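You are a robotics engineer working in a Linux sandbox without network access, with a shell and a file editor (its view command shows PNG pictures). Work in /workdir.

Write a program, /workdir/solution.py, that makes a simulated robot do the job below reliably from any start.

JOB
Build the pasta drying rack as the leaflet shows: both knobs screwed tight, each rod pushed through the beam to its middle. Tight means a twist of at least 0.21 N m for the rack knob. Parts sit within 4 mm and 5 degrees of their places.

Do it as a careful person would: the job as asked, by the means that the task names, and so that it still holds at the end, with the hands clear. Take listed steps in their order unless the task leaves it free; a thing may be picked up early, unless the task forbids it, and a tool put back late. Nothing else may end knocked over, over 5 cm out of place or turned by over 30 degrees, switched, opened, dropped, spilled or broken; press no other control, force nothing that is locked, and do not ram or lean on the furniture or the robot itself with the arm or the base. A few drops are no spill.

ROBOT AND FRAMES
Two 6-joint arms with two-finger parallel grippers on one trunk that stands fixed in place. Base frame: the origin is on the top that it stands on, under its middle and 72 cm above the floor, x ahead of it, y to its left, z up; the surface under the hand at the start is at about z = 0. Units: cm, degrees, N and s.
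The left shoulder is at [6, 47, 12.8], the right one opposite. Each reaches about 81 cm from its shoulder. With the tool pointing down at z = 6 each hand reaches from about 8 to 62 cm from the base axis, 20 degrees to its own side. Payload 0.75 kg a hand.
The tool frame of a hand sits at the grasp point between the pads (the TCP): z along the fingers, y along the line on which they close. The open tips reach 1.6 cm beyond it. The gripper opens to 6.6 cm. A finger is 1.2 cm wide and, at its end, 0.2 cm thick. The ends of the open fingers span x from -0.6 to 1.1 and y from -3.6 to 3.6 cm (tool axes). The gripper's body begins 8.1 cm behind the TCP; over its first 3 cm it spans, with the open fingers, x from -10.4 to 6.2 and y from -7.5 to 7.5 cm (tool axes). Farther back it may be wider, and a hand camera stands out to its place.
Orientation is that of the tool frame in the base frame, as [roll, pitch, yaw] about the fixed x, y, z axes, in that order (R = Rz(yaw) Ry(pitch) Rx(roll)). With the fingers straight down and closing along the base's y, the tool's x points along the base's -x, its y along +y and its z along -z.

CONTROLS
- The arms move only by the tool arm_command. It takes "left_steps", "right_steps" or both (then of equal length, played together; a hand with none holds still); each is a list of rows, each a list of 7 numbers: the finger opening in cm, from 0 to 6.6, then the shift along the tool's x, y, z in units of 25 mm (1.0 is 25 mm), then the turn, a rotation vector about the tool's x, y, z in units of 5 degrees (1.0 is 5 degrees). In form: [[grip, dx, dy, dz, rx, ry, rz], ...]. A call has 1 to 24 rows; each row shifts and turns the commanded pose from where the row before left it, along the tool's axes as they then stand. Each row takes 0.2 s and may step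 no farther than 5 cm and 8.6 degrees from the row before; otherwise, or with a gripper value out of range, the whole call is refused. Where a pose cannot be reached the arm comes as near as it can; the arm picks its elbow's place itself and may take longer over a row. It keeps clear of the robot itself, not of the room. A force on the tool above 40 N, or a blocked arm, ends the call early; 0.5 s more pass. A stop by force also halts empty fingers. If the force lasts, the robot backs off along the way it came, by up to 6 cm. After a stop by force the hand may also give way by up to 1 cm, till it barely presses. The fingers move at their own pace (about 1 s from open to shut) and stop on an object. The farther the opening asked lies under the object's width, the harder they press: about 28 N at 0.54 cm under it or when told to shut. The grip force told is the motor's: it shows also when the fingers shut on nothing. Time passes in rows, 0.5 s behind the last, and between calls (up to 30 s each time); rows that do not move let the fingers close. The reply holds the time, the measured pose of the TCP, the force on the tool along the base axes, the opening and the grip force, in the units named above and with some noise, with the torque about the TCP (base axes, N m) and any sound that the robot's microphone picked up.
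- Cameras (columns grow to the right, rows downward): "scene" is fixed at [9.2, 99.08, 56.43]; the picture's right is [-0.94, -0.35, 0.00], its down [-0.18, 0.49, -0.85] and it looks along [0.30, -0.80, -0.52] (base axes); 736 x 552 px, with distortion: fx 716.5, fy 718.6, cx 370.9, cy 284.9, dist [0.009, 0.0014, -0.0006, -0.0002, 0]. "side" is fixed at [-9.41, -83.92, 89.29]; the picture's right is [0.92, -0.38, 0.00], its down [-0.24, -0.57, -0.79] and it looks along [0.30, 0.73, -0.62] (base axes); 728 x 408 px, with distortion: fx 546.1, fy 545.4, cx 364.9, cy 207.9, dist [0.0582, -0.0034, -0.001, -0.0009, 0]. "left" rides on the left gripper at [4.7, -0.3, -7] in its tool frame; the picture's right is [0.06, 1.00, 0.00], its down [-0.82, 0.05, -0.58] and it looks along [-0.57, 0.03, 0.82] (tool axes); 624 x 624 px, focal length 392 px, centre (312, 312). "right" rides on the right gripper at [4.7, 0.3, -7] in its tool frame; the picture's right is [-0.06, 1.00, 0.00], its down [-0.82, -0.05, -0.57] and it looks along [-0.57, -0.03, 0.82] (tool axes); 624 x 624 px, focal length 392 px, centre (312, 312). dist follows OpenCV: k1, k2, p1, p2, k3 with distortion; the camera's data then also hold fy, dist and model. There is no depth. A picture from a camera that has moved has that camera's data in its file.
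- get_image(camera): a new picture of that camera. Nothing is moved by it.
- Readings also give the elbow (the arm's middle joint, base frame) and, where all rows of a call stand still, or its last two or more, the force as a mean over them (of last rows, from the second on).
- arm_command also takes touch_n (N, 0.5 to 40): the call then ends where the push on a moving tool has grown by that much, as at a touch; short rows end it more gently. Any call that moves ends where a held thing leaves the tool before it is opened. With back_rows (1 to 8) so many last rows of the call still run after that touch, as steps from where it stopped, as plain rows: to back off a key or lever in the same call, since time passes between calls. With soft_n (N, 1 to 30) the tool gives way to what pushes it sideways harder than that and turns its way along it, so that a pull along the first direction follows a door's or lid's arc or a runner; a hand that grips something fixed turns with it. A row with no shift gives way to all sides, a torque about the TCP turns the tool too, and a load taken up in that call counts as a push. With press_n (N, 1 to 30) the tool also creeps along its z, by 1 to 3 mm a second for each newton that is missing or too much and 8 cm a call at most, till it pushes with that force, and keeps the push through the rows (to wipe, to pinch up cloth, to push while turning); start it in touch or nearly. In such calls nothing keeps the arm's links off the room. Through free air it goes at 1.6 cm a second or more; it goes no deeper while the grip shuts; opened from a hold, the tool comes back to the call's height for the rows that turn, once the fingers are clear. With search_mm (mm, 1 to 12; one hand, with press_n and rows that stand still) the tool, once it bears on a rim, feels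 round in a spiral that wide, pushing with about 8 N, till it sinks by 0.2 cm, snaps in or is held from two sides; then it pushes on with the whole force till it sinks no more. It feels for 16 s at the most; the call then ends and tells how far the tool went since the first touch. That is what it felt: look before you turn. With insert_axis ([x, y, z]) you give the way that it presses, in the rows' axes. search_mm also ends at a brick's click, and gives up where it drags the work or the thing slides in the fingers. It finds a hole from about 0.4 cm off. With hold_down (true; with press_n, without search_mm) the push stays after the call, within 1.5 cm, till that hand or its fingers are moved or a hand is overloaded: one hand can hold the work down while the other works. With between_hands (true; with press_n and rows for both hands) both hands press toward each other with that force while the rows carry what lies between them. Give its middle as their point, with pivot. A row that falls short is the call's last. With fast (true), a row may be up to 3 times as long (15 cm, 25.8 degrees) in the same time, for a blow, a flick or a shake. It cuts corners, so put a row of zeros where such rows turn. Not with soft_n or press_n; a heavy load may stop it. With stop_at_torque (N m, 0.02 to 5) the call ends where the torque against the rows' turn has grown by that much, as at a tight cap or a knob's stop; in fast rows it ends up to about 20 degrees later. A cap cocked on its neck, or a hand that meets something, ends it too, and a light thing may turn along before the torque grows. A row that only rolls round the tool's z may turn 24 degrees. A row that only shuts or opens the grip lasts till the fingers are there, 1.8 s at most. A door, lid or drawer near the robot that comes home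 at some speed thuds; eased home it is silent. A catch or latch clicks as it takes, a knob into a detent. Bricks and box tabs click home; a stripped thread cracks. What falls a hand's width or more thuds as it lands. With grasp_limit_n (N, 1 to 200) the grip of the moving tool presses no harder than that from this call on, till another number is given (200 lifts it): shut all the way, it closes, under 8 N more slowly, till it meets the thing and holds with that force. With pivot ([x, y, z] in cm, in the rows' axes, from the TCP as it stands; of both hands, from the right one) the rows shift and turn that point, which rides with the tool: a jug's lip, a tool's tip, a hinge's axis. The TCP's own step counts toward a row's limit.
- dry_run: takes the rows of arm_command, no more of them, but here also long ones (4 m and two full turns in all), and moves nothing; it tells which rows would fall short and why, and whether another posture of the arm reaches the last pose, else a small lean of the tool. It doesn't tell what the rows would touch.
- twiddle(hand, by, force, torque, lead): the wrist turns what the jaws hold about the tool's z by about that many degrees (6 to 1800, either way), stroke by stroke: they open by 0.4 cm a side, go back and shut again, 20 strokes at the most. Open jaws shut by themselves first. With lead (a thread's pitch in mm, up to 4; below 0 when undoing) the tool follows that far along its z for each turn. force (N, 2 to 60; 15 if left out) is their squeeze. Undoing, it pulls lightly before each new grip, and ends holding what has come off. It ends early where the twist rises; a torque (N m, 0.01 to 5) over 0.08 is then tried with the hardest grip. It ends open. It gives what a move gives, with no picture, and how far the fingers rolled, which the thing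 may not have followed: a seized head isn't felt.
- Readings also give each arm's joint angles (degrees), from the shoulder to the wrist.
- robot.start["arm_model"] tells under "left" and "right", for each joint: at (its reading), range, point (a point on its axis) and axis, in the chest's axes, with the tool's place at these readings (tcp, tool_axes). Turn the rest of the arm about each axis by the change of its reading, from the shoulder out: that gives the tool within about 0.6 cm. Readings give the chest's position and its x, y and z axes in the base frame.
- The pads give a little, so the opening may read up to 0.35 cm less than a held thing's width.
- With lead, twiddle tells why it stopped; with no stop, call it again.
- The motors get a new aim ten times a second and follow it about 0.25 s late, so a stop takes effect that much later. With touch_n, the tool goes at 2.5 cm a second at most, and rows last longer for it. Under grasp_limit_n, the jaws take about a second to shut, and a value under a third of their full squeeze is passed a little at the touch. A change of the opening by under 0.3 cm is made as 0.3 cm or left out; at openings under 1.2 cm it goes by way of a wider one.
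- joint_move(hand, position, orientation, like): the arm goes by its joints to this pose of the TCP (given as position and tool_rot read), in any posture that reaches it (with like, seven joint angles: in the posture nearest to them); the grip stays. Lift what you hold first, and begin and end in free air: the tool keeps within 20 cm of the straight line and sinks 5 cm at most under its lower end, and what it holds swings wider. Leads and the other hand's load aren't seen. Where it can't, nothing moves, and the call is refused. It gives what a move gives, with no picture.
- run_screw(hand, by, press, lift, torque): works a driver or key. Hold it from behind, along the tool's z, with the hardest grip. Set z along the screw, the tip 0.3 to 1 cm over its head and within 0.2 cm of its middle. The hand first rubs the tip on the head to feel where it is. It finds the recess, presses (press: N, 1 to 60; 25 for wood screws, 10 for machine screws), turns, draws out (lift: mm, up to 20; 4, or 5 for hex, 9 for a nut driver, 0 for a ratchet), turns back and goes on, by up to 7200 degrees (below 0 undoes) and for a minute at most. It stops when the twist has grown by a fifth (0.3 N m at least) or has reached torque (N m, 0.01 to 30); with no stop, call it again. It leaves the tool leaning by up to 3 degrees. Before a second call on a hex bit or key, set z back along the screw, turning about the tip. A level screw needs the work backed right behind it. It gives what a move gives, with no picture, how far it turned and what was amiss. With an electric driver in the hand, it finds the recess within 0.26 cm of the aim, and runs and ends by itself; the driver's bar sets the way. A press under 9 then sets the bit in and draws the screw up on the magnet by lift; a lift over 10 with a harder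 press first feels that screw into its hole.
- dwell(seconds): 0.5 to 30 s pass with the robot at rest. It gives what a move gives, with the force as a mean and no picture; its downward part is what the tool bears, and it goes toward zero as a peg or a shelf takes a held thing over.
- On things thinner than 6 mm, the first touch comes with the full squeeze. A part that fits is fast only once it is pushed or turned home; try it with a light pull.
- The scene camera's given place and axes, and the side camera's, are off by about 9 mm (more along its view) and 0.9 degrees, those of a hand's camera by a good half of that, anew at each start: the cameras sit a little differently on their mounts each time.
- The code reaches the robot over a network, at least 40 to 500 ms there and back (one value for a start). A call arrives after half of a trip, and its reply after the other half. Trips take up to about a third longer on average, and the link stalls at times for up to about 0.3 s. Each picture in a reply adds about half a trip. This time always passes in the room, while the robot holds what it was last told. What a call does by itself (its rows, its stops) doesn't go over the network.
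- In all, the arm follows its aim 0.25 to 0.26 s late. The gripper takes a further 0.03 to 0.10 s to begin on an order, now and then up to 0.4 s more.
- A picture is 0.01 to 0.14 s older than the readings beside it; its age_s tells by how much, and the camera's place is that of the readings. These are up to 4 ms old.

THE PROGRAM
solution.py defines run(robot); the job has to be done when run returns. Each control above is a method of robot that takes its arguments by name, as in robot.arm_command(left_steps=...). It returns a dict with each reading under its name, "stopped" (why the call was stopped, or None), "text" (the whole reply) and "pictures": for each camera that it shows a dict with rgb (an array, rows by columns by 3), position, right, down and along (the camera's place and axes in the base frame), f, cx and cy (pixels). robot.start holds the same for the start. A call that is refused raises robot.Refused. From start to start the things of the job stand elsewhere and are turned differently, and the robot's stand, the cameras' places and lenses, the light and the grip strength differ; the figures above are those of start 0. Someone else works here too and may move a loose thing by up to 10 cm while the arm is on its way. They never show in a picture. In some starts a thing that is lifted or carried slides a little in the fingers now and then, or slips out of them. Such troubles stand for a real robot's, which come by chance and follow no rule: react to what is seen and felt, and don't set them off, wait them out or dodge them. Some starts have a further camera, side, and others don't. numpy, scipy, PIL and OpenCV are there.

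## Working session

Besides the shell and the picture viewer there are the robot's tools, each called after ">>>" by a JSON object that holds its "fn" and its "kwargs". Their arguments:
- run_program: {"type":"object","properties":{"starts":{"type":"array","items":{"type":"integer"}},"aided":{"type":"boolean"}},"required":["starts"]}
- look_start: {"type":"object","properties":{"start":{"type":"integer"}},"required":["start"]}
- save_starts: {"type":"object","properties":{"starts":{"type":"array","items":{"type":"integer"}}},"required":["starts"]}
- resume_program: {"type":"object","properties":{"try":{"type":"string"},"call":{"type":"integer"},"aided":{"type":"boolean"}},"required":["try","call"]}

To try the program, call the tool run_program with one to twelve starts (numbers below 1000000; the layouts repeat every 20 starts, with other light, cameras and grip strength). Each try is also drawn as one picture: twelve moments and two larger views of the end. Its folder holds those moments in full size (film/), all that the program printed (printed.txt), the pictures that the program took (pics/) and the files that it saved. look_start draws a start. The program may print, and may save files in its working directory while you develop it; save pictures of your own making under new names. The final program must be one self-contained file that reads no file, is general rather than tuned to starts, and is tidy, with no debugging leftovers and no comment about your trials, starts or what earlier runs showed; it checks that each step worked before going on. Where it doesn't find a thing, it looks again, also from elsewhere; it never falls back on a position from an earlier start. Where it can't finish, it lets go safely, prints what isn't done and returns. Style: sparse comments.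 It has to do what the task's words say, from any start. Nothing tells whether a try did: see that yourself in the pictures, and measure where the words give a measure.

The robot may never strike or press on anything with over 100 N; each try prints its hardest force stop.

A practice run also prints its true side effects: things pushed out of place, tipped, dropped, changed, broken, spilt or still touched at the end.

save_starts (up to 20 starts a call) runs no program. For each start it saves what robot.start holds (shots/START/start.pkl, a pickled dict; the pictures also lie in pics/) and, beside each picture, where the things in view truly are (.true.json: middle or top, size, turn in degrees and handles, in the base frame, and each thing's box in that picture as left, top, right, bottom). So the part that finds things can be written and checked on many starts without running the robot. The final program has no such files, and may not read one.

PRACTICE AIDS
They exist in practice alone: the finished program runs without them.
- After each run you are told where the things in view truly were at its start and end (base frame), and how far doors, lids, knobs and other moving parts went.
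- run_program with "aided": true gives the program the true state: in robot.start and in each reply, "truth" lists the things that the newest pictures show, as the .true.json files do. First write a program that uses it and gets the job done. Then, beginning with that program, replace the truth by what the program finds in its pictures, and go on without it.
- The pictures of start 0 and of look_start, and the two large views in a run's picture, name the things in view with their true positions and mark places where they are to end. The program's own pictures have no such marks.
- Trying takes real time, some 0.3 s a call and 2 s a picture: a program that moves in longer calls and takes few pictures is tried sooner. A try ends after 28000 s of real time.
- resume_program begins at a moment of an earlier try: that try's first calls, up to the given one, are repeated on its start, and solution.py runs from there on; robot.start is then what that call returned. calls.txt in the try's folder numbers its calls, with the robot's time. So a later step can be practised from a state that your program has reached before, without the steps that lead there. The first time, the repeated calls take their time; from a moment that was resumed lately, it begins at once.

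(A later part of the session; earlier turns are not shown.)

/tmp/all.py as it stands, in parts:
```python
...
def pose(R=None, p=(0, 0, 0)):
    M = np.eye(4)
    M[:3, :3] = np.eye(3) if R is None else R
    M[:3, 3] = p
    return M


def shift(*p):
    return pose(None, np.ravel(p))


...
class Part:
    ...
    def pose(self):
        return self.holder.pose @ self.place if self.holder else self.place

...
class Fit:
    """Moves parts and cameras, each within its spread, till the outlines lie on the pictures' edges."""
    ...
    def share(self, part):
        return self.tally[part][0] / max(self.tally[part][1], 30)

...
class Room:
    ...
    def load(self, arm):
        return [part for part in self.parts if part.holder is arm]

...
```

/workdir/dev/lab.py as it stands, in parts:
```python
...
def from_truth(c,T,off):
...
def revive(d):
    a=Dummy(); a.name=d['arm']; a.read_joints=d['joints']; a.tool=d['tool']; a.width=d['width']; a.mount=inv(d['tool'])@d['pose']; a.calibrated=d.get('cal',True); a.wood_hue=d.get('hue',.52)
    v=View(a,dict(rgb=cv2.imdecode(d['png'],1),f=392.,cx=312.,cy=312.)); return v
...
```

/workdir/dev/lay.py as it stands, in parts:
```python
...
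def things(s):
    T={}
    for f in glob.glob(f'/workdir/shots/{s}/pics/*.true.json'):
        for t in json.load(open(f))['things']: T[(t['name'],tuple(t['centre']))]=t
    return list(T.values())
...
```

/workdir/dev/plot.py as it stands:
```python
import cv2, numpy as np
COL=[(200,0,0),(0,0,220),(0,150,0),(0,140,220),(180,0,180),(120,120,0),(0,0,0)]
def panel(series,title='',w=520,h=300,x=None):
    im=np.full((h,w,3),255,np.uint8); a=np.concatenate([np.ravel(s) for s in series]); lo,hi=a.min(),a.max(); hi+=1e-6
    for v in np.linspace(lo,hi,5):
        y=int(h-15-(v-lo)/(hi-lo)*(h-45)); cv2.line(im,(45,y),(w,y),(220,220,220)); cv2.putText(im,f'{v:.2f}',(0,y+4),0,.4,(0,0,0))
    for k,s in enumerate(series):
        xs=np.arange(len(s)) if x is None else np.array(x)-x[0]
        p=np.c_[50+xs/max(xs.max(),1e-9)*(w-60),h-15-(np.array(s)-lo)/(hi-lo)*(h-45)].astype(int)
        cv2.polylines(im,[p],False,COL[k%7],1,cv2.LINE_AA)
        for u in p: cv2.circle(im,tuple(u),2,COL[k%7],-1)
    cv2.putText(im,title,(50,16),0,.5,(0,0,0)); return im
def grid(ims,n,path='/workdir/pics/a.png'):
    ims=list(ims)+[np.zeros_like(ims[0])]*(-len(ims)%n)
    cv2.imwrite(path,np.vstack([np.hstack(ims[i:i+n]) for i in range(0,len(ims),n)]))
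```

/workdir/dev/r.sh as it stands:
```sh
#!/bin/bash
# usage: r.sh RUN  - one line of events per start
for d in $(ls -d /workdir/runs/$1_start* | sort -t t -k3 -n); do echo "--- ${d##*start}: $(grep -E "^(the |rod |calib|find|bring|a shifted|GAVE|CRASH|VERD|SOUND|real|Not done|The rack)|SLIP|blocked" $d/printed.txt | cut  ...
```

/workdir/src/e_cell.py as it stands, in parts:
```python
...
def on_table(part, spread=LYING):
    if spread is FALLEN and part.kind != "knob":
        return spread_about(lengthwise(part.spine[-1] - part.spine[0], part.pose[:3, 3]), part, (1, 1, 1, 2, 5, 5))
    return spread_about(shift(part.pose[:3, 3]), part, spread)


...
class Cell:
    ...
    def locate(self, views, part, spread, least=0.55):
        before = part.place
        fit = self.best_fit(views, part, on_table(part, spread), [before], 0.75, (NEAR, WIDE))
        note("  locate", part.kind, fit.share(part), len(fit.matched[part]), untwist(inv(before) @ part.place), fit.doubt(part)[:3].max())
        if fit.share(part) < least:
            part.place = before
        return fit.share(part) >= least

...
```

>>> {"fn": "run_program", "kwargs": {"starts": [20,21,22,23,24,25,26,27,28,29,32,33], "aided": true}}

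```text
start 20: the program ran to its end; ended at 201 s after 84 calls; force stops 0; side effects: none; picture: runs/045_start20/film.png
truly, at the start (base frame, cm): drying rack base middle [34.4, 22.9, 1.3], turned -83.0 degrees; drilled beam middle [48.3, 23.4, 1.4], turned -91.0 degrees; rack post middle [39.4, 53.5, 1.1], turned -108.0 degrees; rack post middle [35.2, 44.5, 1.1], turned -93.0 degrees; drying rod middle [36.2, -1.1, 1.7], turned -94.0 degrees; drying rod middle [35.2, -5.0, 1.7], turned -94.0 degrees; drying rod middle [35.4, -9.1, 1.7], turned -94.0 degrees; drying rod middle [35.5, -13.1, 1.7], turned -94.0 degrees; drying rod middle [34.5, -17.0, 1.7], turned -94.0 degrees; drying rod middle [34.4, -21.0, 1.7], turned -94.0 degrees; drying rod middle [33.5, -25.0, 1.7], turned -94.0 degrees; rack knob middle [17.8, 19.3, 1.2], turned 52.0 degrees; rack knob middle [14.2, 33.3, 1.2], turned 30.0 degrees; pasta press stand middle [36.0, -51.0, 5.5], turned -90.0 degrees; pasta dough middle [42.0, -34.0, 3.5], turned 0.0 degrees; press barrel middle [32.0, -34.5, 4.8], turned -90.0 degrees
truly, at the end (base frame, cm): drying rack base middle [34.4, 22.9, 1.3], turned -83.0 degrees; drilled beam middle [48.3, 23.4, 1.4], turned -91.0 degrees; rack post middle [39.4, 53.5, 1.1], turned -108.0 degrees; rack post middle [35.2, 44.5, 1.1], turned -93.0 degrees; drying rod middle [36.2, -1.1, 1.7], turned -94.0 degrees; drying rod middle [35.2, -5.0, 1.7], turned -94.0 degrees; drying rod middle [35.4, -9.1, 1.7], turned -94.0 degrees; drying rod middle [35.5, -13.1, 1.7], turned -94.0 degrees; drying rod middle [34.5, -17.0, 1.7], turned -94.0 degrees; drying rod middle [34.4, -21.0, 1.7], turned -94.0 degrees; drying rod middle [33.5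, -25.0, 1.7], turned -94.0 degrees; rack knob middle [17.8, 19.3, 1.2], turned 52.0 degrees; rack knob middle [14.2, 33.3, 1.2], turned 30.0 degrees; press barrel middle [32.0, -34.5, 4.8], turned -90.0 degrees; bronze pasta die middle [23.5, -34.0, 0.8], turned 0.0 degrees; pasta dough middle [42.0, -34.0, 3.5], turned 0.0 degrees

start 21: the program ran to its end; ended at 254 s after 100 calls; force stops 0; side effects: none; picture: runs/045_start21/film.png
truly, at the start (base frame, cm): drying rack base middle [36.1, 35.0, 1.3], turned -92.0 degrees; drilled beam middle [47.6, 35.5, 1.4], turned -92.0 degrees; rack post middle [26.9, 62.8, 1.1], turned -79.0 degrees; rack post middle [35.0, 54.2, 1.1], turned -90.0 degrees; drying rod middle [36.7, 9.4, 1.7], turned -100.0 degrees; drying rod middle [35.3, 5.6, 1.7], turned -100.0 degrees; drying rod middle [35.1, 1.6, 1.7], turned -100.0 degrees; drying rod middle [34.8, -2.4, 1.7], turned -100.0 degrees; drying rod middle [33.4, -6.2, 1.7], turned -100.0 degrees; drying rod middle [32.9, -10.2, 1.7], turned -100.0 degrees; drying rod middle [31.7, -14.0, 1.7], turned -100.0 degrees; rack knob middle [21.5, 41.0, 1.2], turned -57.0 degrees; rack knob middle [19.3, 26.6, 1.2], turned 83.0 degrees; pasta press stand middle [36.0, -41.0, 5.5], turned -90.0 degrees; spindle holder middle [36.0, -58.0, 1.8], turned -90.0 degrees; press handle middle [23.0, -45.0, 1.0], turned -90.0 degrees
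truly, at the end (base frame, cm): drying rack base middle [36.1, 35.0, 1.3], turned -92.0 degrees; drilled beam middle [47.6, 35.5, 1.4], turned -92.0 degrees; rack post middle [26.9, 62.8, 1.1], turned -79.0 degrees; rack post middle [35.0, 54.2, 1.1], turned -90.0 degrees; drying rod middle [36.7, 9.4, 1.7], turned -100.0 degrees; drying rod middle [35.3, 5.6, 1.7], turned -100.0 degrees; drying rod middle [35.1, 1.6, 1.7], turned -100.0 degrees; drying rod middle [34.8, -2.4, 1.7], turned -100.0 degrees; drying rod middle [33.4, -6.2, 1.7], turned -100.0 degrees; drying rod middle [32.9, -10.2, 1.7], turned -100.0 degrees; drying rod middle [31.7, -14.0, 1.7], turned -100.0 degrees; rack knob middle [21.5, 41.0, 1.2], turned -57.0 degrees; rack knob middle [19.3, 26.6, 1.2], turned 83.0 degrees; press barrel middle [32.0, -24.5, 4.8], turned -90.0 degrees; bronze pasta die middle [23.5, -24.0, 0.8], turned 0.0 degrees; press piston middle [23.0, -32.0, 1.3], turned 0.0 degrees

start 22: the program ran to its end; ended at 185 s after 90 calls; force stops 0; side effects: none; picture: runs/045_start22/film.png
truly, at the start (base frame, cm): drying rack base middle [33.2, 10.2, 1.3], turned -94.0 degrees; drilled beam middle [45.9, 9.3, 1.4], turned -94.0 degrees; rack post middle [34.0, 41.8, 1.1], turned -95.0 degrees; rack post middle [29.5, 33.2, 1.1], turned -96.0 degrees; drying rod middle [31.9, -10.5, 1.7], turned -97.0 degrees; drying rod middle [30.7, -14.4, 1.7], turned -97.0 degrees; drying rod middle [30.7, -18.4, 1.7], turned -97.0 degrees; drying rod middle [30.5, -22.4, 1.7], turned -97.0 degrees; drying rod middle [29.3, -26.3, 1.7], turned -97.0 degrees; drying rod middle [29.0, -30.3, 1.7], turned -97.0 degrees; drying rod middle [28.0,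 -34.2, 1.7], turned -97.0 degrees; rack knob middle [23.0, 13.1, 1.2], turned -98.0 degrees; rack knob middle [12.3, 21.0, 1.2], turned 174.0 degrees; rod rest middle [30.0, -22.5, 1.0], turned -97.0 degrees; drying rack leaflet middle [64.1, 19.8, 11.8], turned -88.0 degrees; press barrel middle [32.0, -44.5, 4.8], turned -90.0 degrees
truly, at the end (base frame, cm): drying rack base middle [33.2, 10.2, 1.3], turned -94.0 degrees; drilled beam middle [45.9, 9.3, 1.4], turned -94.0 degrees; rack post middle [34.0, 41.8, 1.1], turned -95.0 degrees; rack post middle [29.5, 33.2, 1.1], turned -96.0 degrees; drying rod middle [31.9, -10.5, 1.7], turned -97.0 degrees; drying rod middle [30.7, -14.4, 1.7], turned -97.0 degrees; drying rod middle [30.7, -18.4, 1.7], turned -97.0 degrees; drying rod middle [30.5, -22.4, 1.7], turned -97.0 degrees; drying rod middle [29.3, -26.3, 1.7], turned -97.0 degrees; drying rod middle [29.0, -30.3, 1.7], turned -97.0 degrees; drying rod middle [28.0, -34.2, 1.7], turned -97.0 degrees; rack knob middle [23.0, 13.1, 1.2], turned -98.0 degrees; rack knob middle [12.3, 21.0, 1.2], turned 174.0 degrees; rod rest middle [30.0, -22.5, 1.0], turned -97.0 degrees; press barrel middle [32.0, -44.5, 4.8], turned -90.0 degrees; drying rack leaflet middle [64.1, 19.8, 11.8], turned -88.0 degrees

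start 23: the program ran to its end; ended at 229 s after 92 calls; force stops 0; side effects: none; picture: runs/045_start23/film.png
truly, at the start (base frame, cm): drying rack base middle [35.4, 11.5, 1.3], turned -93.0 degrees; drilled beam middle [45.9, 9.9, 1.4], turned -86.0 degrees; rack post middle [38.2, 43.8, 1.1], turned -99.0 degrees; rack post middle [28.4, 33.2, 1.1], turned -83.0 degrees; drying rod middle [31.2, -10.4, 1.7], turned -98.0 degrees; drying rod middle [30.0, -14.3, 1.7], turned -98.0 degrees; drying rod middle [29.9, -18.3, 1.7], turned -98.0 degrees; drying rod middle [29.8, -22.3, 1.7], turned -98.0 degrees; drying rod middle [28.5, -26.2, 1.7], turned -98.0 degrees; drying rod middle [28.2, -30.2, 1.7], turned -98.0 degrees; drying rod middle [27.1, -34.1, 1.7], turned -98.0 degrees; rack knob middle [12.1, 13.2, 1.2], turned 132.0 degrees; rack knob middle [24.7, 20.9, 1.2], turned 83.0 degrees; rod rest middle [29.3, -22.4, 1.0], turned -98.0 degrees; drying rack leaflet middle [63.3, 9.7, 11.8], turned -91.0 degrees; press barrel middle [32.0, -44.5, 4.8], turned -90.0 degrees
truly, at the end (base frame, cm): drying rack base middle [35.4, 11.5, 1.3], turned -93.0 degrees; drilled beam middle [45.9, 9.9, 1.4], turned -86.0 degrees; rack post middle [38.2, 43.8, 1.1], turned -99.0 degrees; rack post middle [28.4, 33.2, 1.1], turned -83.0 degrees; drying rod middle [31.2, -10.4, 1.7], turned -98.0 degrees; drying rod middle [30.0, -14.3, 1.7], turned -98.0 degrees; drying rod middle [29.9, -18.3, 1.7], turned -98.0 degrees; drying rod middle [29.8, -22.3, 1.7], turned -98.0 degrees; drying rod middle [28.5, -26.2, 1.7], turned -98.0 degrees; drying rod middle [28.2, -30.2, 1.7], turned -98.0 degrees; drying rod middle [27.1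, -34.1, 1.7], turned -98.0 degrees; rack knob middle [12.1, 13.2, 1.2], turned 132.0 degrees; rack knob middle [24.7, 20.9, 1.2], turned 83.0 degrees; rod rest middle [29.3, -22.4, 1.0], turned -98.0 degrees; press barrel middle [32.0, -44.5, 4.8], turned -90.0 degrees; bronze pasta die middle [23.5, -44.0, 0.8], turned 0.0 degrees

start 24: the program ran to its end; ended at 194 s after 91 calls; force stops 0; side effects: none; picture: runs/045_start24/film.png
truly, at the start (base frame, cm): drying rack base middle [35.1, 12.7, 1.3], turned 87.0 degrees; drilled beam middle [46.5, 13.3, 1.4], turned -85.0 degrees; rack post middle [41.0, 43.9, 1.1], turned -93.0 degrees; rack post middle [33.7, 33.4, 1.1], turned -85.0 degrees; drying rod middle [34.9, -8.9, 1.7], turned -83.0 degrees; drying rod middle [34.7, -12.9, 1.7], turned -83.0 degrees; drying rod middle [35.7, -16.8, 1.7], turned -83.0 degrees; drying rod middle [36.5, -20.8, 1.7], turned -83.0 degrees; drying rod middle [36.3, -24.8, 1.7], turned -83.0 degrees; drying rod middle [36.9, -28.8, 1.7], turned -83.0 degrees; drying rod middle [36.9, -32.8, 1.7], turned -83.0 degrees; rack knob middle [20.9, 4.5, 1.2], turned -61.0 degrees; rack knob middle [22.9, 13.5, 1.2], turned 108.0 degrees; rod rest middle [36.0, -20.9, 1.0], turned -83.0 degrees; press barrel middle [32.0, -44.5, 4.8], turned -90.0 degrees; pasta dough middle [42.0, -44.0, 3.5], turned 0.0 degrees
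truly, at the end (base frame, cm): drying rack base middle [35.1, 12.7, 1.3], turned 87.0 degrees; drilled beam middle [46.5, 13.3, 1.4], turned -85.0 degrees; rack post middle [41.0, 43.9, 1.1], turned -93.0 degrees; rack post middle [33.7, 33.4, 1.1], turned -85.0 degrees; drying rod middle [34.9, -8.9, 1.7], turned -83.0 degrees; drying rod middle [34.7, -12.9, 1.7], turned -83.0 degrees; drying rod middle [35.7, -16.8, 1.7], turned -83.0 degrees; drying rod middle [36.5, -20.8, 1.7], turned -83.0 degrees; drying rod middle [36.3, -24.8, 1.7], turned -83.0 degrees; drying rod middle [36.9, -28.8, 1.7], turned -83.0 degrees; drying rod middle [36.9, -32.8, 1.7], turned -83.0 degrees; rack knob middle [20.9, 4.5, 1.2], turned -61.0 degrees; rack knob middle [22.9, 13.5, 1.2], turned 108.0 degrees; rod rest middle [36.0, -20.9, 1.0], turned -83.0 degrees; press barrel middle [32.0, -44.5, 4.8], turned -90.0 degrees; bronze pasta die middle [23.5, -44.0, 0.8], turned 0.0 degrees

start 25: the program ran to its end; ended at 215 s after 86 calls; force stops 0; side effects: none; picture: runs/045_start25/film.png
truly, at the start (base frame, cm): drying rack base middle [31.9, 17.5, 1.3], turned -94.0 degrees; drilled beam middle [43.8, 16.1, 1.4], turned 84.0 degrees; rack post middle [43.7, 48.8, 1.1], turned -100.0 degrees; rack post middle [34.2, 37.5, 1.1], turned -90.0 degrees; drying rod middle [30.9, -5.4, 1.7], turned -93.0 degrees; drying rod middle [30.0, -9.3, 1.7], turned -93.0 degrees; drying rod middle [30.3, -13.4, 1.7], turned -93.0 degrees; drying rod middle [30.5, -17.4, 1.7], turned -93.0 degrees; drying rod middle [29.7, -21.3, 1.7], turned -93.0 degrees; drying rod middle [29.7, -25.3, 1.7], turned -93.0 degrees; drying rod middle [29.0, -29.3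, 1.7], turned -93.0 degrees; rack knob middle [19.3, 8.9, 1.2], turned -29.0 degrees; rack knob middle [15.5, 21.3, 1.2], turned 102.0 degrees; rod rest middle [30.0, -17.4, 1.0], turned -93.0 degrees; drying rack leaflet middle [62.8, 11.8, 11.8], turned -94.0 degrees; press barrel middle [32.0, -39.5, 4.8], turned -90.0 degrees
truly, at the end (base frame, cm): drying rack base middle [31.9, 17.5, 1.3], turned -94.0 degrees; drilled beam middle [43.8, 16.1, 1.4], turned 84.0 degrees; rack post middle [43.7, 48.8, 1.1], turned -100.0 degrees; rack post middle [34.2, 37.5, 1.1], turned -90.0 degrees; drying rod middle [30.9, -5.4, 1.7], turned -93.0 degrees; drying rod middle [30.0, -9.3, 1.7], turned -93.0 degrees; drying rod middle [30.3, -13.4, 1.7], turned -93.0 degrees; drying rod middle [30.5, -17.4, 1.7], turned -93.0 degrees; drying rod middle [29.7, -21.3, 1.7], turned -93.0 degrees; drying rod middle [29.7, -25.3, 1.7], turned -93.0 degrees; drying rod middle [29.0, -29.3, 1.7], turned -93.0 degrees; rack knob middle [19.3, 8.9, 1.2], turned -29.0 degrees; rack knob middle [15.5, 21.3, 1.2], turned 102.0 degrees; press barrel middle [32.0, -39.5, 4.8], turned -90.0 degrees; rod rest middle [30.0, -17.4, 1.0], turned -93.0 degrees; bronze pasta die middle [23.5, -39.0, 0.8], turned 0.0 degrees

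start 26: the program ran to its end; ended at 216 s after 84 calls; force stops 0; side effects: none; picture: runs/045_start26/film.png
truly, at the start (base frame, cm): drying rack base middle [34.2, 22.9, 1.3], turned -89.0 degrees; drilled beam middle [45.6, 23.8, 1.4], turned 89.0 degrees; rack post middle [29.9, 51.5, 1.1], turned -103.0 degrees; rack post middle [35.8, 43.6, 1.1], turned -89.0 degrees; drying rod middle [19.3, -2.3, 1.7], turned -80.0 degrees; drying rod middle [19.3, -6.4, 1.7], turned -80.0 degrees; drying rod middle [20.5, -10.2, 1.7], turned -80.0 degrees; drying rod middle [21.6, -14.1, 1.7], turned -80.0 degrees; drying rod middle [21.6, -18.1, 1.7], turned -80.0 degrees; drying rod middle [22.5, -22.0, 1.7], turned -80.0 degrees; drying rod middle [22.7, -26.1, 1.7], turned -80.0 degrees; rack knob middle [11.6, 17.6, 1.2], turned 37.0 degrees; rack knob middle [23.6, 27.4, 1.2], turned 158.0 degrees; pasta press stand middle [36.0, -51.0, 5.5], turned -90.0 degrees; pasta dough middle [42.0, -34.0, 3.5], turned 0.0 degrees; press barrel middle [32.0, -34.5, 4.8], turned -90.0 degrees
truly, at the end (base frame, cm): drying rack base middle [34.2, 22.9, 1.3], turned -89.0 degrees; drilled beam middle [45.6, 23.8, 1.4], turned 89.0 degrees; rack post middle [29.9, 51.5, 1.1], turned -103.0 degrees; rack post middle [35.8, 43.6, 1.1], turned -89.0 degrees; drying rod middle [19.3, -2.3, 1.7], turned -80.0 degrees; drying rod middle [19.3, -6.4, 1.7], turned -80.0 degrees; drying rod middle [20.5, -10.2, 1.7], turned -80.0 degrees; drying rod middle [21.6, -14.1, 1.7], turned -80.0 degrees; drying rod middle [21.6, -18.1, 1.7], turned -80.0 degrees; drying rod middle [22.5, -22.0, 1.7], turned -80.0 degrees; drying rod middle [22.7, -26.1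, 1.7], turned -80.0 degrees; rack knob middle [11.6, 17.6, 1.2], turned 37.0 degrees; rack knob middle [23.6, 27.4, 1.2], turned 158.0 degrees; press barrel middle [32.0, -34.5, 4.8], turned -90.0 degrees; bronze pasta die middle [23.5, -34.0, 0.8], turned 0.0 degrees; rod rest middle [21.1, -14.2, 1.0], turned -80.0 degrees

start 27: the program ran to its end; ended at 238 s after 97 calls; force stops 0; side effects: none; picture: runs/045_start27/film.png
truly, at the start (base frame, cm): drying rack base middle [33.2, 14.2, 1.3], turned -83.0 degrees; drilled beam middle [44.0, 13.8, 1.4], turned -90.0 degrees; rack post middle [35.2, 40.2, 1.1], turned -92.0 degrees; rack post middle [34.0, 33.8, 1.1], turned -90.0 degrees; drying rod middle [25.9, -6.6, 1.7], turned -96.0 degrees; drying rod middle [24.8, -10.5, 1.7], turned -96.0 degrees; drying rod middle [24.9, -14.5, 1.7], turned -96.0 degrees; drying rod middle [24.9, -18.5, 1.7], turned -96.0 degrees; drying rod middle [23.7, -22.4, 1.7], turned -96.0 degrees; drying rod middle [23.5, -26.4, 1.7], turned -96.0 degrees; drying rod middle [22.6, -30.4, 1.7], turned -96.0 degrees; rack knob middle [14.2, 4.9, 1.2], turned -27.0 degrees; rack knob middle [20.7, 22.2, 1.2], turned -24.0 degrees; rod rest middle [24.4, -18.6, 1.0], turned -96.0 degrees; drying rack leaflet middle [62.6, 8.6, 11.8], turned -94.0 degrees; press barrel middle [32.0, -44.5, 4.8], turned -90.0 degrees
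truly, at the end (base frame, cm): drying rack base middle [33.2, 14.2, 1.3], turned -83.0 degrees; drilled beam middle [44.0, 13.8, 1.4], turned -90.0 degrees; rack post middle [35.2, 40.2, 1.1], turned -92.0 degrees; rack post middle [34.0, 33.8, 1.1], turned -90.0 degrees; drying rod middle [25.9, -6.6, 1.7], turned -96.0 degrees; drying rod middle [24.8, -10.5, 1.7], turned -96.0 degrees; drying rod middle [24.9, -14.5, 1.7], turned -96.0 degrees; drying rod middle [24.9, -18.5, 1.7], turned -96.0 degrees; drying rod middle [23.7, -22.4, 1.7], turned -96.0 degrees; drying rod middle [23.5, -26.4, 1.7], turned -96.0 degrees; drying rod middle [22.6, -30.4, 1.7], turned -96.0 degrees; rack knob middle [14.2, 4.9, 1.2], turned -27.0 degrees; rack knob middle [20.7, 22.2, 1.2], turned -24.0 degrees; rod rest middle [24.4, -18.6, 1.0], turned -96.0 degrees; press barrel middle [32.0, -44.5, 4.8], turned -90.0 degrees; bronze pasta die middle [23.5, -44.0, 0.8], turned 0.0 degrees

start 28: the program ran to its end; ended at 237 s after 90 calls; force stops 0; side effects: none; picture: runs/045_start28/film.png
truly, at the start (base frame, cm): drying rack base middle [34.9, 24.8, 1.3], turned -84.0 degrees; drilled beam middle [45.5, 22.0, 1.4], turned -89.0 degrees; rack post middle [44.1, 49.2, 1.1], turned -89.0 degrees; rack post middle [32.3, 44.9, 1.1], turned -88.0 degrees; drying rod middle [34.1, 0.1, 1.7], turned -101.0 degrees; drying rod middle [32.6, -3.7, 1.7], turned -101.0 degrees; drying rod middle [32.4, -7.7, 1.7], turned -101.0 degrees; drying rod middle [32.0, -11.7, 1.7], turned -101.0 degrees; drying rod middle [30.6, -15.5, 1.7], turned -101.0 degrees; drying rod middle [30.1, -19.5, 1.7], turned -101.0 degrees; drying rod middle [28.8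, -23.4, 1.7], turned -101.0 degrees; rack knob middle [9.2, 21.4, 1.2], turned -14.0 degrees; rack knob middle [15.6, 33.1, 1.2], turned -147.0 degrees; pasta press stand middle [36.0, -51.0, 5.5], turned -90.0 degrees; pasta dough middle [42.0, -34.0, 3.5], turned 0.0 degrees; press barrel middle [32.0, -34.5, 4.8], turned -90.0 degrees
truly, at the end (base frame, cm): drying rack base middle [34.9, 24.8, 1.3], turned -84.0 degrees; drilled beam middle [45.5, 22.0, 1.4], turned -89.0 degrees; rack post middle [44.1, 49.2, 1.1], turned -89.0 degrees; rack post middle [32.3, 44.9, 1.1], turned -88.0 degrees; drying rod middle [34.1, 0.1, 1.7], turned -101.0 degrees; drying rod middle [32.6, -3.7, 1.7], turned -101.0 degrees; drying rod middle [32.4, -7.7, 1.7], turned -101.0 degrees; drying rod middle [32.0, -11.7, 1.7], turned -101.0 degrees; drying rod middle [30.6, -15.5, 1.7], turned -101.0 degrees; drying rod middle [30.1, -19.5, 1.7], turned -101.0 degrees; drying rod middle [28.8, -23.4, 1.7], turned -101.0 degrees; rack knob middle [9.2, 21.4, 1.2], turned -14.0 degrees; rack knob middle [15.6, 33.1, 1.2], turned -147.0 degrees; press barrel middle [32.0, -34.5, 4.8], turned -90.0 degrees; bronze pasta die middle [23.5, -34.0, 0.8], turned 0.0 degrees; pasta dough middle [42.0, -34.0, 3.5], turned 0.0 degrees

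start 29: the program ran to its end; ended at 1414 s after 571 calls; force stops 0; side effects: none; picture: runs/045_start29/film.png
truly, at the start (base frame, cm): drying rack base middle [31.8, 14.7, 1.3], turned -90.0 degrees; drilled beam middle [48.3, 6.0, 1.4], turned -93.0 degrees; rack post middle [30.2, 39.8, 1.1], turned -96.0 degrees; rack post middle [35.5, 34.7, 1.1], turned -90.0 degrees; drying rod middle [31.4, -9.5, 1.7], turned -91.0 degrees; drying rod middle [30.6, -13.5, 1.7], turned -91.0 degrees; drying rod middle [31.0, -17.5, 1.7], turned -91.0 degrees; drying rod middle [31.3, -21.5, 1.7], turned -91.0 degrees; drying rod middle [30.5, -25.5, 1.7], turned -91.0 degrees; drying rod middle [30.7, -29.5, 1.7], turned -91.0 degrees; drying rod middle [30.1, -33.5, 1.7], turned -91.0 degrees; rack knob middle [21.6, 13.9, 1.2], turned 126.0 degrees; rack knob middle [17.0, 2.6, 1.2], turned -137.0 degrees; rod rest middle [30.8, -21.6, 1.0], turned -91.0 degrees; drying rack leaflet middle [65.1, 13.0, 11.8], turned -88.0 degrees; press barrel middle [32.0, -44.5, 4.8], turned -90.0 degrees
truly, at the end (base frame, cm): drying rack base middle [31.8, 14.7, 1.3], turned -90.0 degrees; drilled beam middle [48.3, 6.0, 1.4], turned -93.0 degrees; rack post middle [30.2, 39.8, 1.1], turned -96.0 degrees; rack post middle [35.5, 34.7, 1.1], turned -90.0 degrees; drying rod middle [31.4, -9.5, 1.7], turned -91.0 degrees; drying rod middle [30.6, -13.5, 1.7], turned -91.0 degrees; drying rod middle [31.0, -17.5, 1.7], turned -91.0 degrees; drying rod middle [31.3, -21.5, 1.7], turned -91.0 degrees; drying rod middle [30.5, -25.5, 1.7], turned -91.0 degrees; drying rod middle [30.7, -29.5, 1.7], turned -91.0 degrees; drying rod middle [30.1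, -33.5, 1.7], turned -91.0 degrees; rack knob middle [21.6, 13.9, 1.2], turned 126.0 degrees; rack knob middle [17.0, 2.6, 1.2], turned -137.0 degrees; rod rest middle [30.8, -21.6, 1.0], turned -91.0 degrees; press barrel middle [32.0, -44.5, 4.8], turned -90.0 degrees; bronze pasta die middle [23.5, -44.0, 0.8], turned 0.0 degrees

start 32: the program ran to its end; ended at 213 s after 89 calls; force stops 0; side effects: none; picture: runs/045_start32/film.png
truly, at the start (base frame, cm): drying rack base middle [30.5, 20.1, 1.3], turned -90.0 degrees; drilled beam middle [41.4, 22.9, 1.4], turned -92.0 degrees; rack post middle [28.7, 52.6, 1.1], turned -109.0 degrees; rack post middle [30.2, 43.5, 1.1], turned -91.0 degrees; drying rod middle [25.7, -2.6, 1.7], turned -89.0 degrees; drying rod middle [25.1, -6.6, 1.7], turned -89.0 degrees; drying rod middle [25.6, -10.6, 1.7], turned -89.0 degrees; drying rod middle [26.1, -14.6, 1.7], turned -89.0 degrees; drying rod middle [25.5, -18.6, 1.7], turned -89.0 degrees; drying rod middle [25.8, -22.6, 1.7], turned -89.0 degrees; drying rod middle [25.3, -26.6, 1.7], turned -89.0 degrees; rack knob middle [21.2, 36.7, 1.2], turned -53.0 degrees; rack knob middle [15.9, 28.0, 1.2], turned -59.0 degrees; rod rest middle [25.6, -14.7, 1.0], turned -89.0 degrees; drying rack leaflet middle [57.6, 29.5, 11.8], turned -90.0 degrees; press barrel middle [27.0, -34.5, 4.8], turned -90.0 degrees
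truly, at the end (base frame, cm): drying rack base middle [30.5, 20.1, 1.3], turned -90.0 degrees; drilled beam middle [41.4, 22.9, 1.4], turned -92.0 degrees; rack post middle [28.7, 52.6, 1.1], turned -109.0 degrees; rack post middle [30.2, 43.5, 1.1], turned -91.0 degrees; drying rod middle [25.7, -2.6, 1.7], turned -89.0 degrees; drying rod middle [25.1, -6.6, 1.7], turned -89.0 degrees; drying rod middle [25.6, -10.6, 1.7], turned -89.0 degrees; drying rod middle [26.1, -14.6, 1.7], turned -89.0 degrees; drying rod middle [25.5, -18.6, 1.7], turned -89.0 degrees; drying rod middle [25.8, -22.6, 1.7], turned -89.0 degrees; drying rod middle [25.3, -26.6, 1.7], turned -89.0 degrees; rack knob middle [21.2, 36.7, 1.2], turned -53.0 degrees; rack knob middle [15.9, 28.0, 1.2], turned -59.0 degrees; press barrel middle [27.0, -34.5, 4.8], turned -90.0 degrees; pasta dough middle [37.0, -34.0, 3.5], turned 0.0 degrees; bronze pasta die middle [18.5, -34.0, 0.8], turned 0.0 degrees

start 33: the program ran to its end; ended at 905 s after 428 calls; force stops 0; side effects: none; picture: runs/045_start33/film.png
truly, at the start (base frame, cm): drying rack base middle [30.6, 11.3, 1.3], turned -97.0 degrees; drilled beam middle [44.6, 16.0, 1.4], turned -83.0 degrees; rack post middle [39.8, 39.4, 1.1], turned -93.0 degrees; rack post middle [35.5, 34.7, 1.1], turned -90.0 degrees; drying rod middle [26.2, -11.9, 1.7], turned -90.0 degrees; drying rod middle [25.5, -15.9, 1.7], turned -90.0 degrees; drying rod middle [26.0, -19.9, 1.7], turned -90.0 degrees; drying rod middle [26.3, -23.9, 1.7], turned -90.0 degrees; drying rod middle [25.6, -27.9, 1.7], turned -90.0 degrees; drying rod middle [25.8, -31.9, 1.7], turned -90.0 degrees; drying rod middle [25.2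, -35.9, 1.7], turned -90.0 degrees; rack knob middle [28.1, 48.7, 1.2], turned -149.0 degrees; rack knob middle [18.2, 18.8, 1.2], turned -1.0 degrees; rod rest middle [25.8, -24.0, 1.0], turned -90.0 degrees; drying rack leaflet middle [63.7, 7.9, 11.8], turned -92.0 degrees; press barrel middle [32.0, -44.5, 4.8], turned -90.0 degrees
truly, at the end (base frame, cm): drying rack base middle [30.6, 11.3, 1.3], turned -97.0 degrees; drilled beam middle [44.6, 16.0, 1.4], turned -83.0 degrees; rack post middle [39.8, 39.4, 1.1], turned -93.0 degrees; rack post middle [35.5, 34.7, 1.1], turned -90.0 degrees; drying rod middle [26.2, -11.9, 1.7], turned -90.0 degrees; drying rod middle [25.5, -15.9, 1.7], turned -90.0 degrees; drying rod middle [26.0, -19.9, 1.7], turned -90.0 degrees; drying rod middle [26.3, -23.9, 1.7], turned -90.0 degrees; drying rod middle [25.6, -27.9, 1.7], turned -90.0 degrees; drying rod middle [25.8, -31.9, 1.7], turned -90.0 degrees; drying rod middle [25.2, -35.9, 1.7], turned -90.0 degrees; rack knob middle [28.1, 48.7, 1.2], turned -149.0 degrees; rack knob middle [18.2, 18.8, 1.2], turned -1.0 degrees; rod rest middle [25.8, -24.0, 1.0], turned -90.0 degrees; press barrel middle [32.0, -44.5, 4.8], turned -90.0 degrees; bronze pasta die middle [23.5, -44.0, 0.8], turned 0.0 degrees
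```

```bash
cd /workdir; dev/r.sh 045 12
```

```text
--- 20: CRASH Traceback (most recent call last):|real 160 cpu 14 t 200.6 |
--- 21: CRASH Traceback (most recent call last):|real 202 cpu 17 t 253.7 |
--- 22: CRASH Traceback (most recent call last):|real 160 cpu 16 t 184.6 |
--- 23: CRASH Traceback (most recent call last):|real 185 cpu 16 t 228.6 |
--- 24: CRASH Traceback (most recent call last):|real 160 cpu 16 t 193.6 |
--- 25: CRASH Traceback (most recent call last):|real 172 cpu 14 t 214.7 |
--- 26: CRASH Traceback (most recent call last):|real 171 cpu 14 t 215.1 |
--- 27: CRASH Traceback (most recent call last):|real 192 cpu 16 t 237.5 |
--- 28: CRASH Traceback (most recent call last):|real 188 cpu 16 t 236.6 |
--- 29: 8 finding the parts: not all parts are to be seen|GAVE UP finding the parts|VERDICT post z [1.1 1.1] beam z 1.4 knob z [1.2 1.2] rods [ 8.66  9.43 11.31 13.1  13.86 15.56 16.51] twists []|real 1184 cpu 224 t 1395.8 |
--- 32: CRASH Traceback (most recent call last):|real 176 cpu 15 t 213.1 |
--- 33: 5 finding the parts: not all parts are to be seen|CRASH Traceback (most recent call last):|real 764 cpu 109 t 905.0 |
```

```bash
cd /workdir; tail -n 22 runs/045_start20/printed.txt | cut -c1-170 | grep -v '^ *$'; grep -v anchor runs/045_start29/printed.txt | head -40 | cut -c1-150; grep -E "^finding|found (post|beam|knob)" runs/045_start33/printed.txt | head -12
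```

```text
    if not c.attempt(*step): print('GAVE UP',step[0]); break
           ~~~~~~~~~^^^^^^^
  File "/tmp/all.py", line 1728, in attempt
    action(*where)
    ~~~~~~^^^^^^^^
  File "/tmp/all.py", line 1372, in set_post
    post = self.fetch("post")
  File "/tmp/all.py", line 1278, in fetch
    self.pick(arm, part, choices)
    ~~~~~~~~~^^^^^^^^^^^^^^^^^^^^
  File "/tmp/all.py", line 1148, in pick
    giver, grasp = part.holder, self.approach(arm, part, choices)
                                ~~~~~~~~~~~~~^^^^^^^^^^^^^^^^^^^^
  File "/tmp/all.py", line 1136, in approach
    for least in (0.75, 0.5) * seen:
                 ~~~~~~~~~~~~^~~~~~
TypeError: can't multiply sequence by non-int of type 'numpy.bool'
real 160 cpu 14 t 200.6 
## calibration
f0   no sight left
f0 left [0.9 0.8 1.9 1.7 1.  1.7 0.9 1.1] [ 0.    0.26 -0.07  1.22  1.47  1.27] 0.32
f0   no sight right
f0   no sight right
f0   no sight right
f0 right [0.9 0.9 1.9 1.7 1.1 1.7 0.9 1.  1.1 1.8 1.5 1.5 1.  2.1] [ 1.56  0.45 -0.01 -3.87 -0.02  0.97] 0.33
== checkpoint c0 call 74 t 200.3
## finding the parts
f2   base 0.75 [ 0.03 -0.04  0.01 -0.01  0.03  0.08]
f4   found knob 0.94 [21.25 13.86  1.17]
f4   found knob 0.93 [16.68  2.57  1.17]
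f16   base 0.77 [ 0.    0.02 -0.01  0.    0.05 -0.03]
f18   found knob 0.95 [16.66  2.6   1.15]
f18   found knob 0.94 [21.25 13.86  1.17]
f32   base 0.76 [-0.01 -0.   -0.01 -0.    0.05  0.  ]
f34   found knob 0.95 [21.23 13.86  1.16]
f34   found knob 0.92 [16.65  2.59  1.14]
finding the parts: not all parts are to be seen
f80   base 0.74 [-0.01 -0.01 -0.    0.   -0.11  0.02]
f82   found knob 0.92 [21.23 13.87  1.17]
f82   found knob 0.91 [16.65  2.6   1.16]
f84   found beam 0.69 [30.07 53.04  1.39]
f92   found rod 0.71 [ 30.26 -13.51   1.71]
f92   found rod 0.69 [31.03 -9.54  1.71]
f124   base 0.75 [ 0.01 -0.01  0.    0.    0.04 -0.03]
f126   found knob 0.93 [21.23 13.87  1.17]
f126   found knob 0.92 [16.65  2.61  1.15]
f128   found beam 0.7 [29.48 53.02  1.39]
f136   found rod 0.69 [31.03 -9.54  1.7 ]
f137   base 0.78 [-0.    0.    0.    0.    0.07 -0.01]
f139   found knob 0.95 [21.22 13.87  1.16]
f139   found knob 0.92 [16.65  2.61  1.15]
finding the parts: not all parts are to be seen
f153   base 0.77 [-0.    0.   -0.01  0.01  0.02  0.01]
f155   found knob 0.94 [21.24 13.85  1.16]
f155   found knob 0.94 [16.68  2.57  1.16]
f167   found rod 0.71 [31.05 -9.56  1.71]
f199   base 0.73 [-0.   -0.01  0.01  0.02  0.03  0.  ]
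f201   found knob 0.94 [16.68  2.56  1.16]
f3   found knob 1.0 [27.65 48.8   1.19]
f3   found knob 0.97 [17.89 18.87  1.16]
f10   found beam 1.0 [44.19 16.08  1.35]
f20   found post 1.0 [37.39 39.52  1.07]
f20   found post 0.99 [33.11 34.78  1.08]
f35   found knob 1.0 [27.66 48.78  1.17]
f35   found knob 0.96 [17.88 18.85  1.13]
f42   found beam 1.0 [44.18 16.08  1.33]
f50   found post 0.99 [33.09 34.76  1.07]
f50   found post 0.99 [37.39 39.5   1.06]
f66   found knob 1.0 [27.66 48.78  1.16]
f66   found knob 0.95 [17.87 18.84  1.11]
```

```bash
cd /workdir/dev; sed -i 's/return fit.share(part) >= least/return bool(fit.share(part) >= least)/' ../src/e_cell.py; grep -E "found rod|left \[|right \[" ../runs/045_start33/printed.txt | head -18; cat > t30.py <<'EOF'
import sys; sys.path.insert(0,'/workdir/dev')
from lab import *
from plot import grid
ims=[]
for run,idx in (('045_start29',(19,22)),('045_start33',(-1,-2))):
    D=pickle.load(open(f'/workdir/runs/{run}/views.pkl','rb')); print(len(D),[(i,d['arm'][0],d['call']) for i,d in enumerate(D[:28])])
    c,n=pickle.load(open(f'/workdir/runs/{run}/c0.pkl','rb')); k=[i for i,d in enumerate(D) if d['call']>n]
    for i in (k[2],k[4]):
        v=revive(D[i]); ims+=[v.rgb[:,:,::-1],cv2.cvtColor((v.wood*255).astype(np.uint8),cv2.COLOR_GRAY2BGR)]
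grid([cv2.resize(i,None,fx=.6,fy=.6,interpolation=cv2.INTER_AREA) for i in ims],4)
EOF
python3 t30.py
```

```text
f0 left [1.  1.3 1.3 1.9 1.3 1.  1.  1.9] [0.   0.18 0.32 0.57 0.6  2.33] 0.44
f0 right [1.  1.3 1.3 1.9 1.3 1.  1.  1.9 0.9 1.4 1.  0.8 1.5 1.7] [ 0.13  0.46 -0.35 -0.72  1.74  2.35] 0.6
f32   found rod 0.94 [ 25.07 -15.85   1.69]
f32   found rod 0.91 [ 25.61 -19.86   1.69]
f32   found rod 0.9 [ 25.99 -23.87   1.7 ]
f32   found rod 0.89 [ 24.92 -35.85   1.71]
f32   found rod 0.86 [ 25.85 -11.85   1.68]
f63   found rod 0.96 [ 25.07 -15.86   1.69]
f63   found rod 0.93 [ 25.58 -19.87   1.69]
f63   found rod 0.92 [ 25.97 -23.88   1.67]
f63   found rod 0.9 [ 25.82 -11.87   1.68]
f63   found rod 0.88 [ 24.9  -35.86   1.69]
f92   found rod 0.96 [ 25.08 -15.87   1.67]
f92   found rod 0.92 [ 25.58 -19.87   1.68]
f92   found rod 0.91 [ 25.83 -11.87   1.67]
f92   found rod 0.91 [ 25.97 -23.88   1.67]
f92   found rod 0.9 [ 25.21 -27.88   1.65]
f92   found rod 0.89 [ 24.88 -35.88   1.66]
162 [(0, 'l', 6), (1, 'l', 11), (2, 'l', 14), (3, 'l', 17), (4, 'l', 21), (5, 'l', 25), (6, 'l', 28), (7, 'l', 31), (8, 'l', 34), (9, 'r', 39), (10, 'r', 43), (11, 'r', 46), (12, 'r', 51), (13, 'r', 55), (14, 'r', 59), (15, 'r', 63), (16, 'r', 68), (17, 'r', 72), (18, 'l', 77), (19, 'l', 80), (20, 'l', 83), (21, 'l', 86), (22, 'r', 91), (23, 'r', 94), (24, 'l', 98), (25, 'l', 101), (26, 'l', 104), (27, 'l', 107)]
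121 [(0, 'l', 6), (1, 'l', 9), (2, 'l', 13), (3, 'l', 16), (4, 'l', 19), (5, 'l', 23), (6, 'l', 26), (7, 'l', 29), (8, 'l', 33), (9, 'l', 36), (10, 'l', 40), (11, 'r', 44), (12, 'r', 47), (13, 'r', 52), (14, 'r', 56), (15, 'r', 60), (16, 'r', 63), (17, 'r', 67), (18, 'l', 72), (19, 'l', 75), (20, 'l', 78), (21, 'l', 81), (22, 'r', 86), (23, 'r', 89), (24, 'l', 93), (25, 'l', 96), (26, 'l', 99), (27, 'l', 102)]
```

View /workdir/pics/a.png

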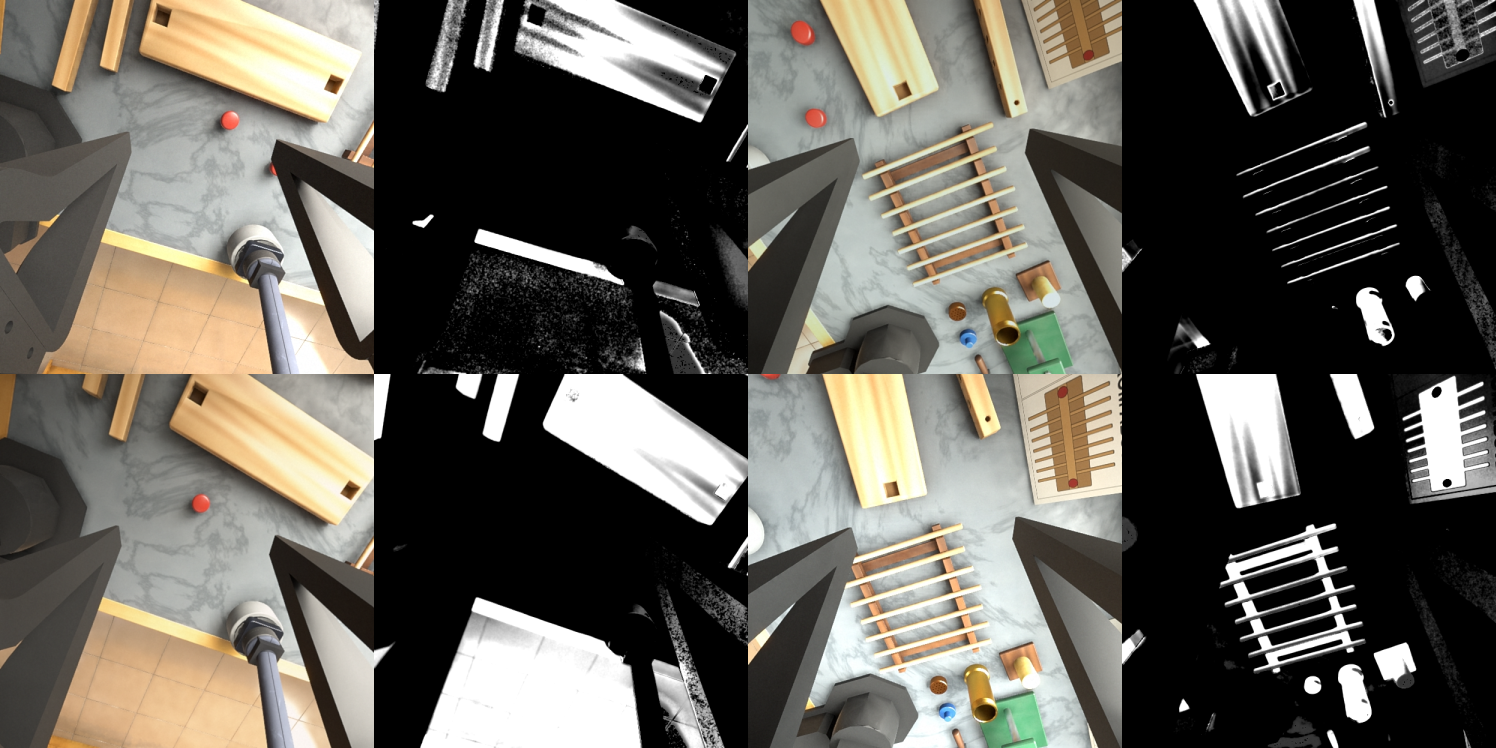

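```bash
cd /workdir/dev; cat > t31.py <<'EOF'
import sys; sys.path.insert(0,'/workdir/dev')
from lab import *
from lay import things
import lab
out={}
for run in sorted(glob.glob('/workdir/runs/04[15]_start*')):
    s=int(run.split('start')[-1]); D=pickle.load(open(run+'/views.pkl','rb')); c,n=pickle.load(open(run+'/c0.pkl','rb'))
    k=[i for i,d in enumerate(D) if d['call']>n][:6]
    if os.path.exists(run+'/c1.pkl') and s not in(33,): parts=pickle.load(open(run+'/c1.pkl','rb'))[0].room.parts
    else:
        T=things(s%20); b=[t for t in T if t['name']=='drying rack base'][0]
        from_truth(c,T,c.base.pose[:3,3]-b['centre']); parts=c.room.parts
        V=[revive(D[i]) for i in k]
        for p in parts[1:]:
            if p.kind=='post': p.pose=p.pose@shift(0,0,0)
            f=Fit(V,{p:on_table(p)},parts,reaches=(8,5,3,3)); print(s,p.kind,round(f.share(p),2),p.pose[:3,3])
    pickle.dump(([D[i] for i in range(k[-1]+1)],k,[(p.kind,p.pose) for p in parts]),open(f'/tmp/set_{s}.pkl','wb'))
EOF
python3 t31.py; ls /tmp/set_*
```

```text
29 beam 0.51 [47.97  5.98  1.4 ]
29 post 0.6 [27.83 39.97  1.13]
29 post 0.57 [33.11 34.71  1.11]
29 knob 0.93 [21.24 13.84  1.15]
29 knob 0.93 [16.67  2.57  1.18]
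29 rod 0.61 [31.02 -9.55  1.71]
29 rod 0.59 [ 30.25 -13.54   1.7 ]
29 rod 0.61 [ 30.86 -17.55   1.7 ]
29 rod 0.49 [ 30.94 -21.54   1.7 ]
29 rod 0.45 [ 30.12 -25.52   1.7 ]
29 rod 0.54 [ 30.29 -29.52   1.69]
29 rod 0.47 [ 29.9  -33.51   1.7 ]
33 beam 1.0 [44.19 16.08  1.35]
33 post 1.0 [37.38 39.5   1.08]
33 post 0.99 [33.09 34.76  1.1 ]
33 knob 1.0 [27.69 48.76  1.19]
33 knob 0.97 [17.88 18.85  1.16]
33 rod 0.85 [ 25.87 -11.84   1.71]
33 rod 0.94 [ 25.08 -15.84   1.69]
33 rod 0.91 [ 25.61 -19.86   1.69]
33 rod 0.9 [ 25.98 -23.87   1.69]
33 rod 0.89 [ 25.24 -27.87   1.68]
33 rod 0.77 [ 25.4  -31.88   1.69]
33 rod 0.9 [ 24.92 -35.87   1.7 ]
/tmp/set_1.pkl
/tmp/set_10.pkl
/tmp/set_12.pkl
/tmp/set_13.pkl
/tmp/set_15.pkl
/tmp/set_17.pkl
/tmp/set_19.pkl
/tmp/set_20.pkl
/tmp/set_21.pkl
/tmp/set_22.pkl
/tmp/set_23.pkl
/tmp/set_24.pkl
/tmp/set_25.pkl
/tmp/set_26.pkl
/tmp/set_27.pkl
/tmp/set_28.pkl
/tmp/set_29.pkl
/tmp/set_32.pkl
/tmp/set_33.pkl
/tmp/set_4.pkl
/tmp/set_6.pkl
/tmp/set_9.pkl
```

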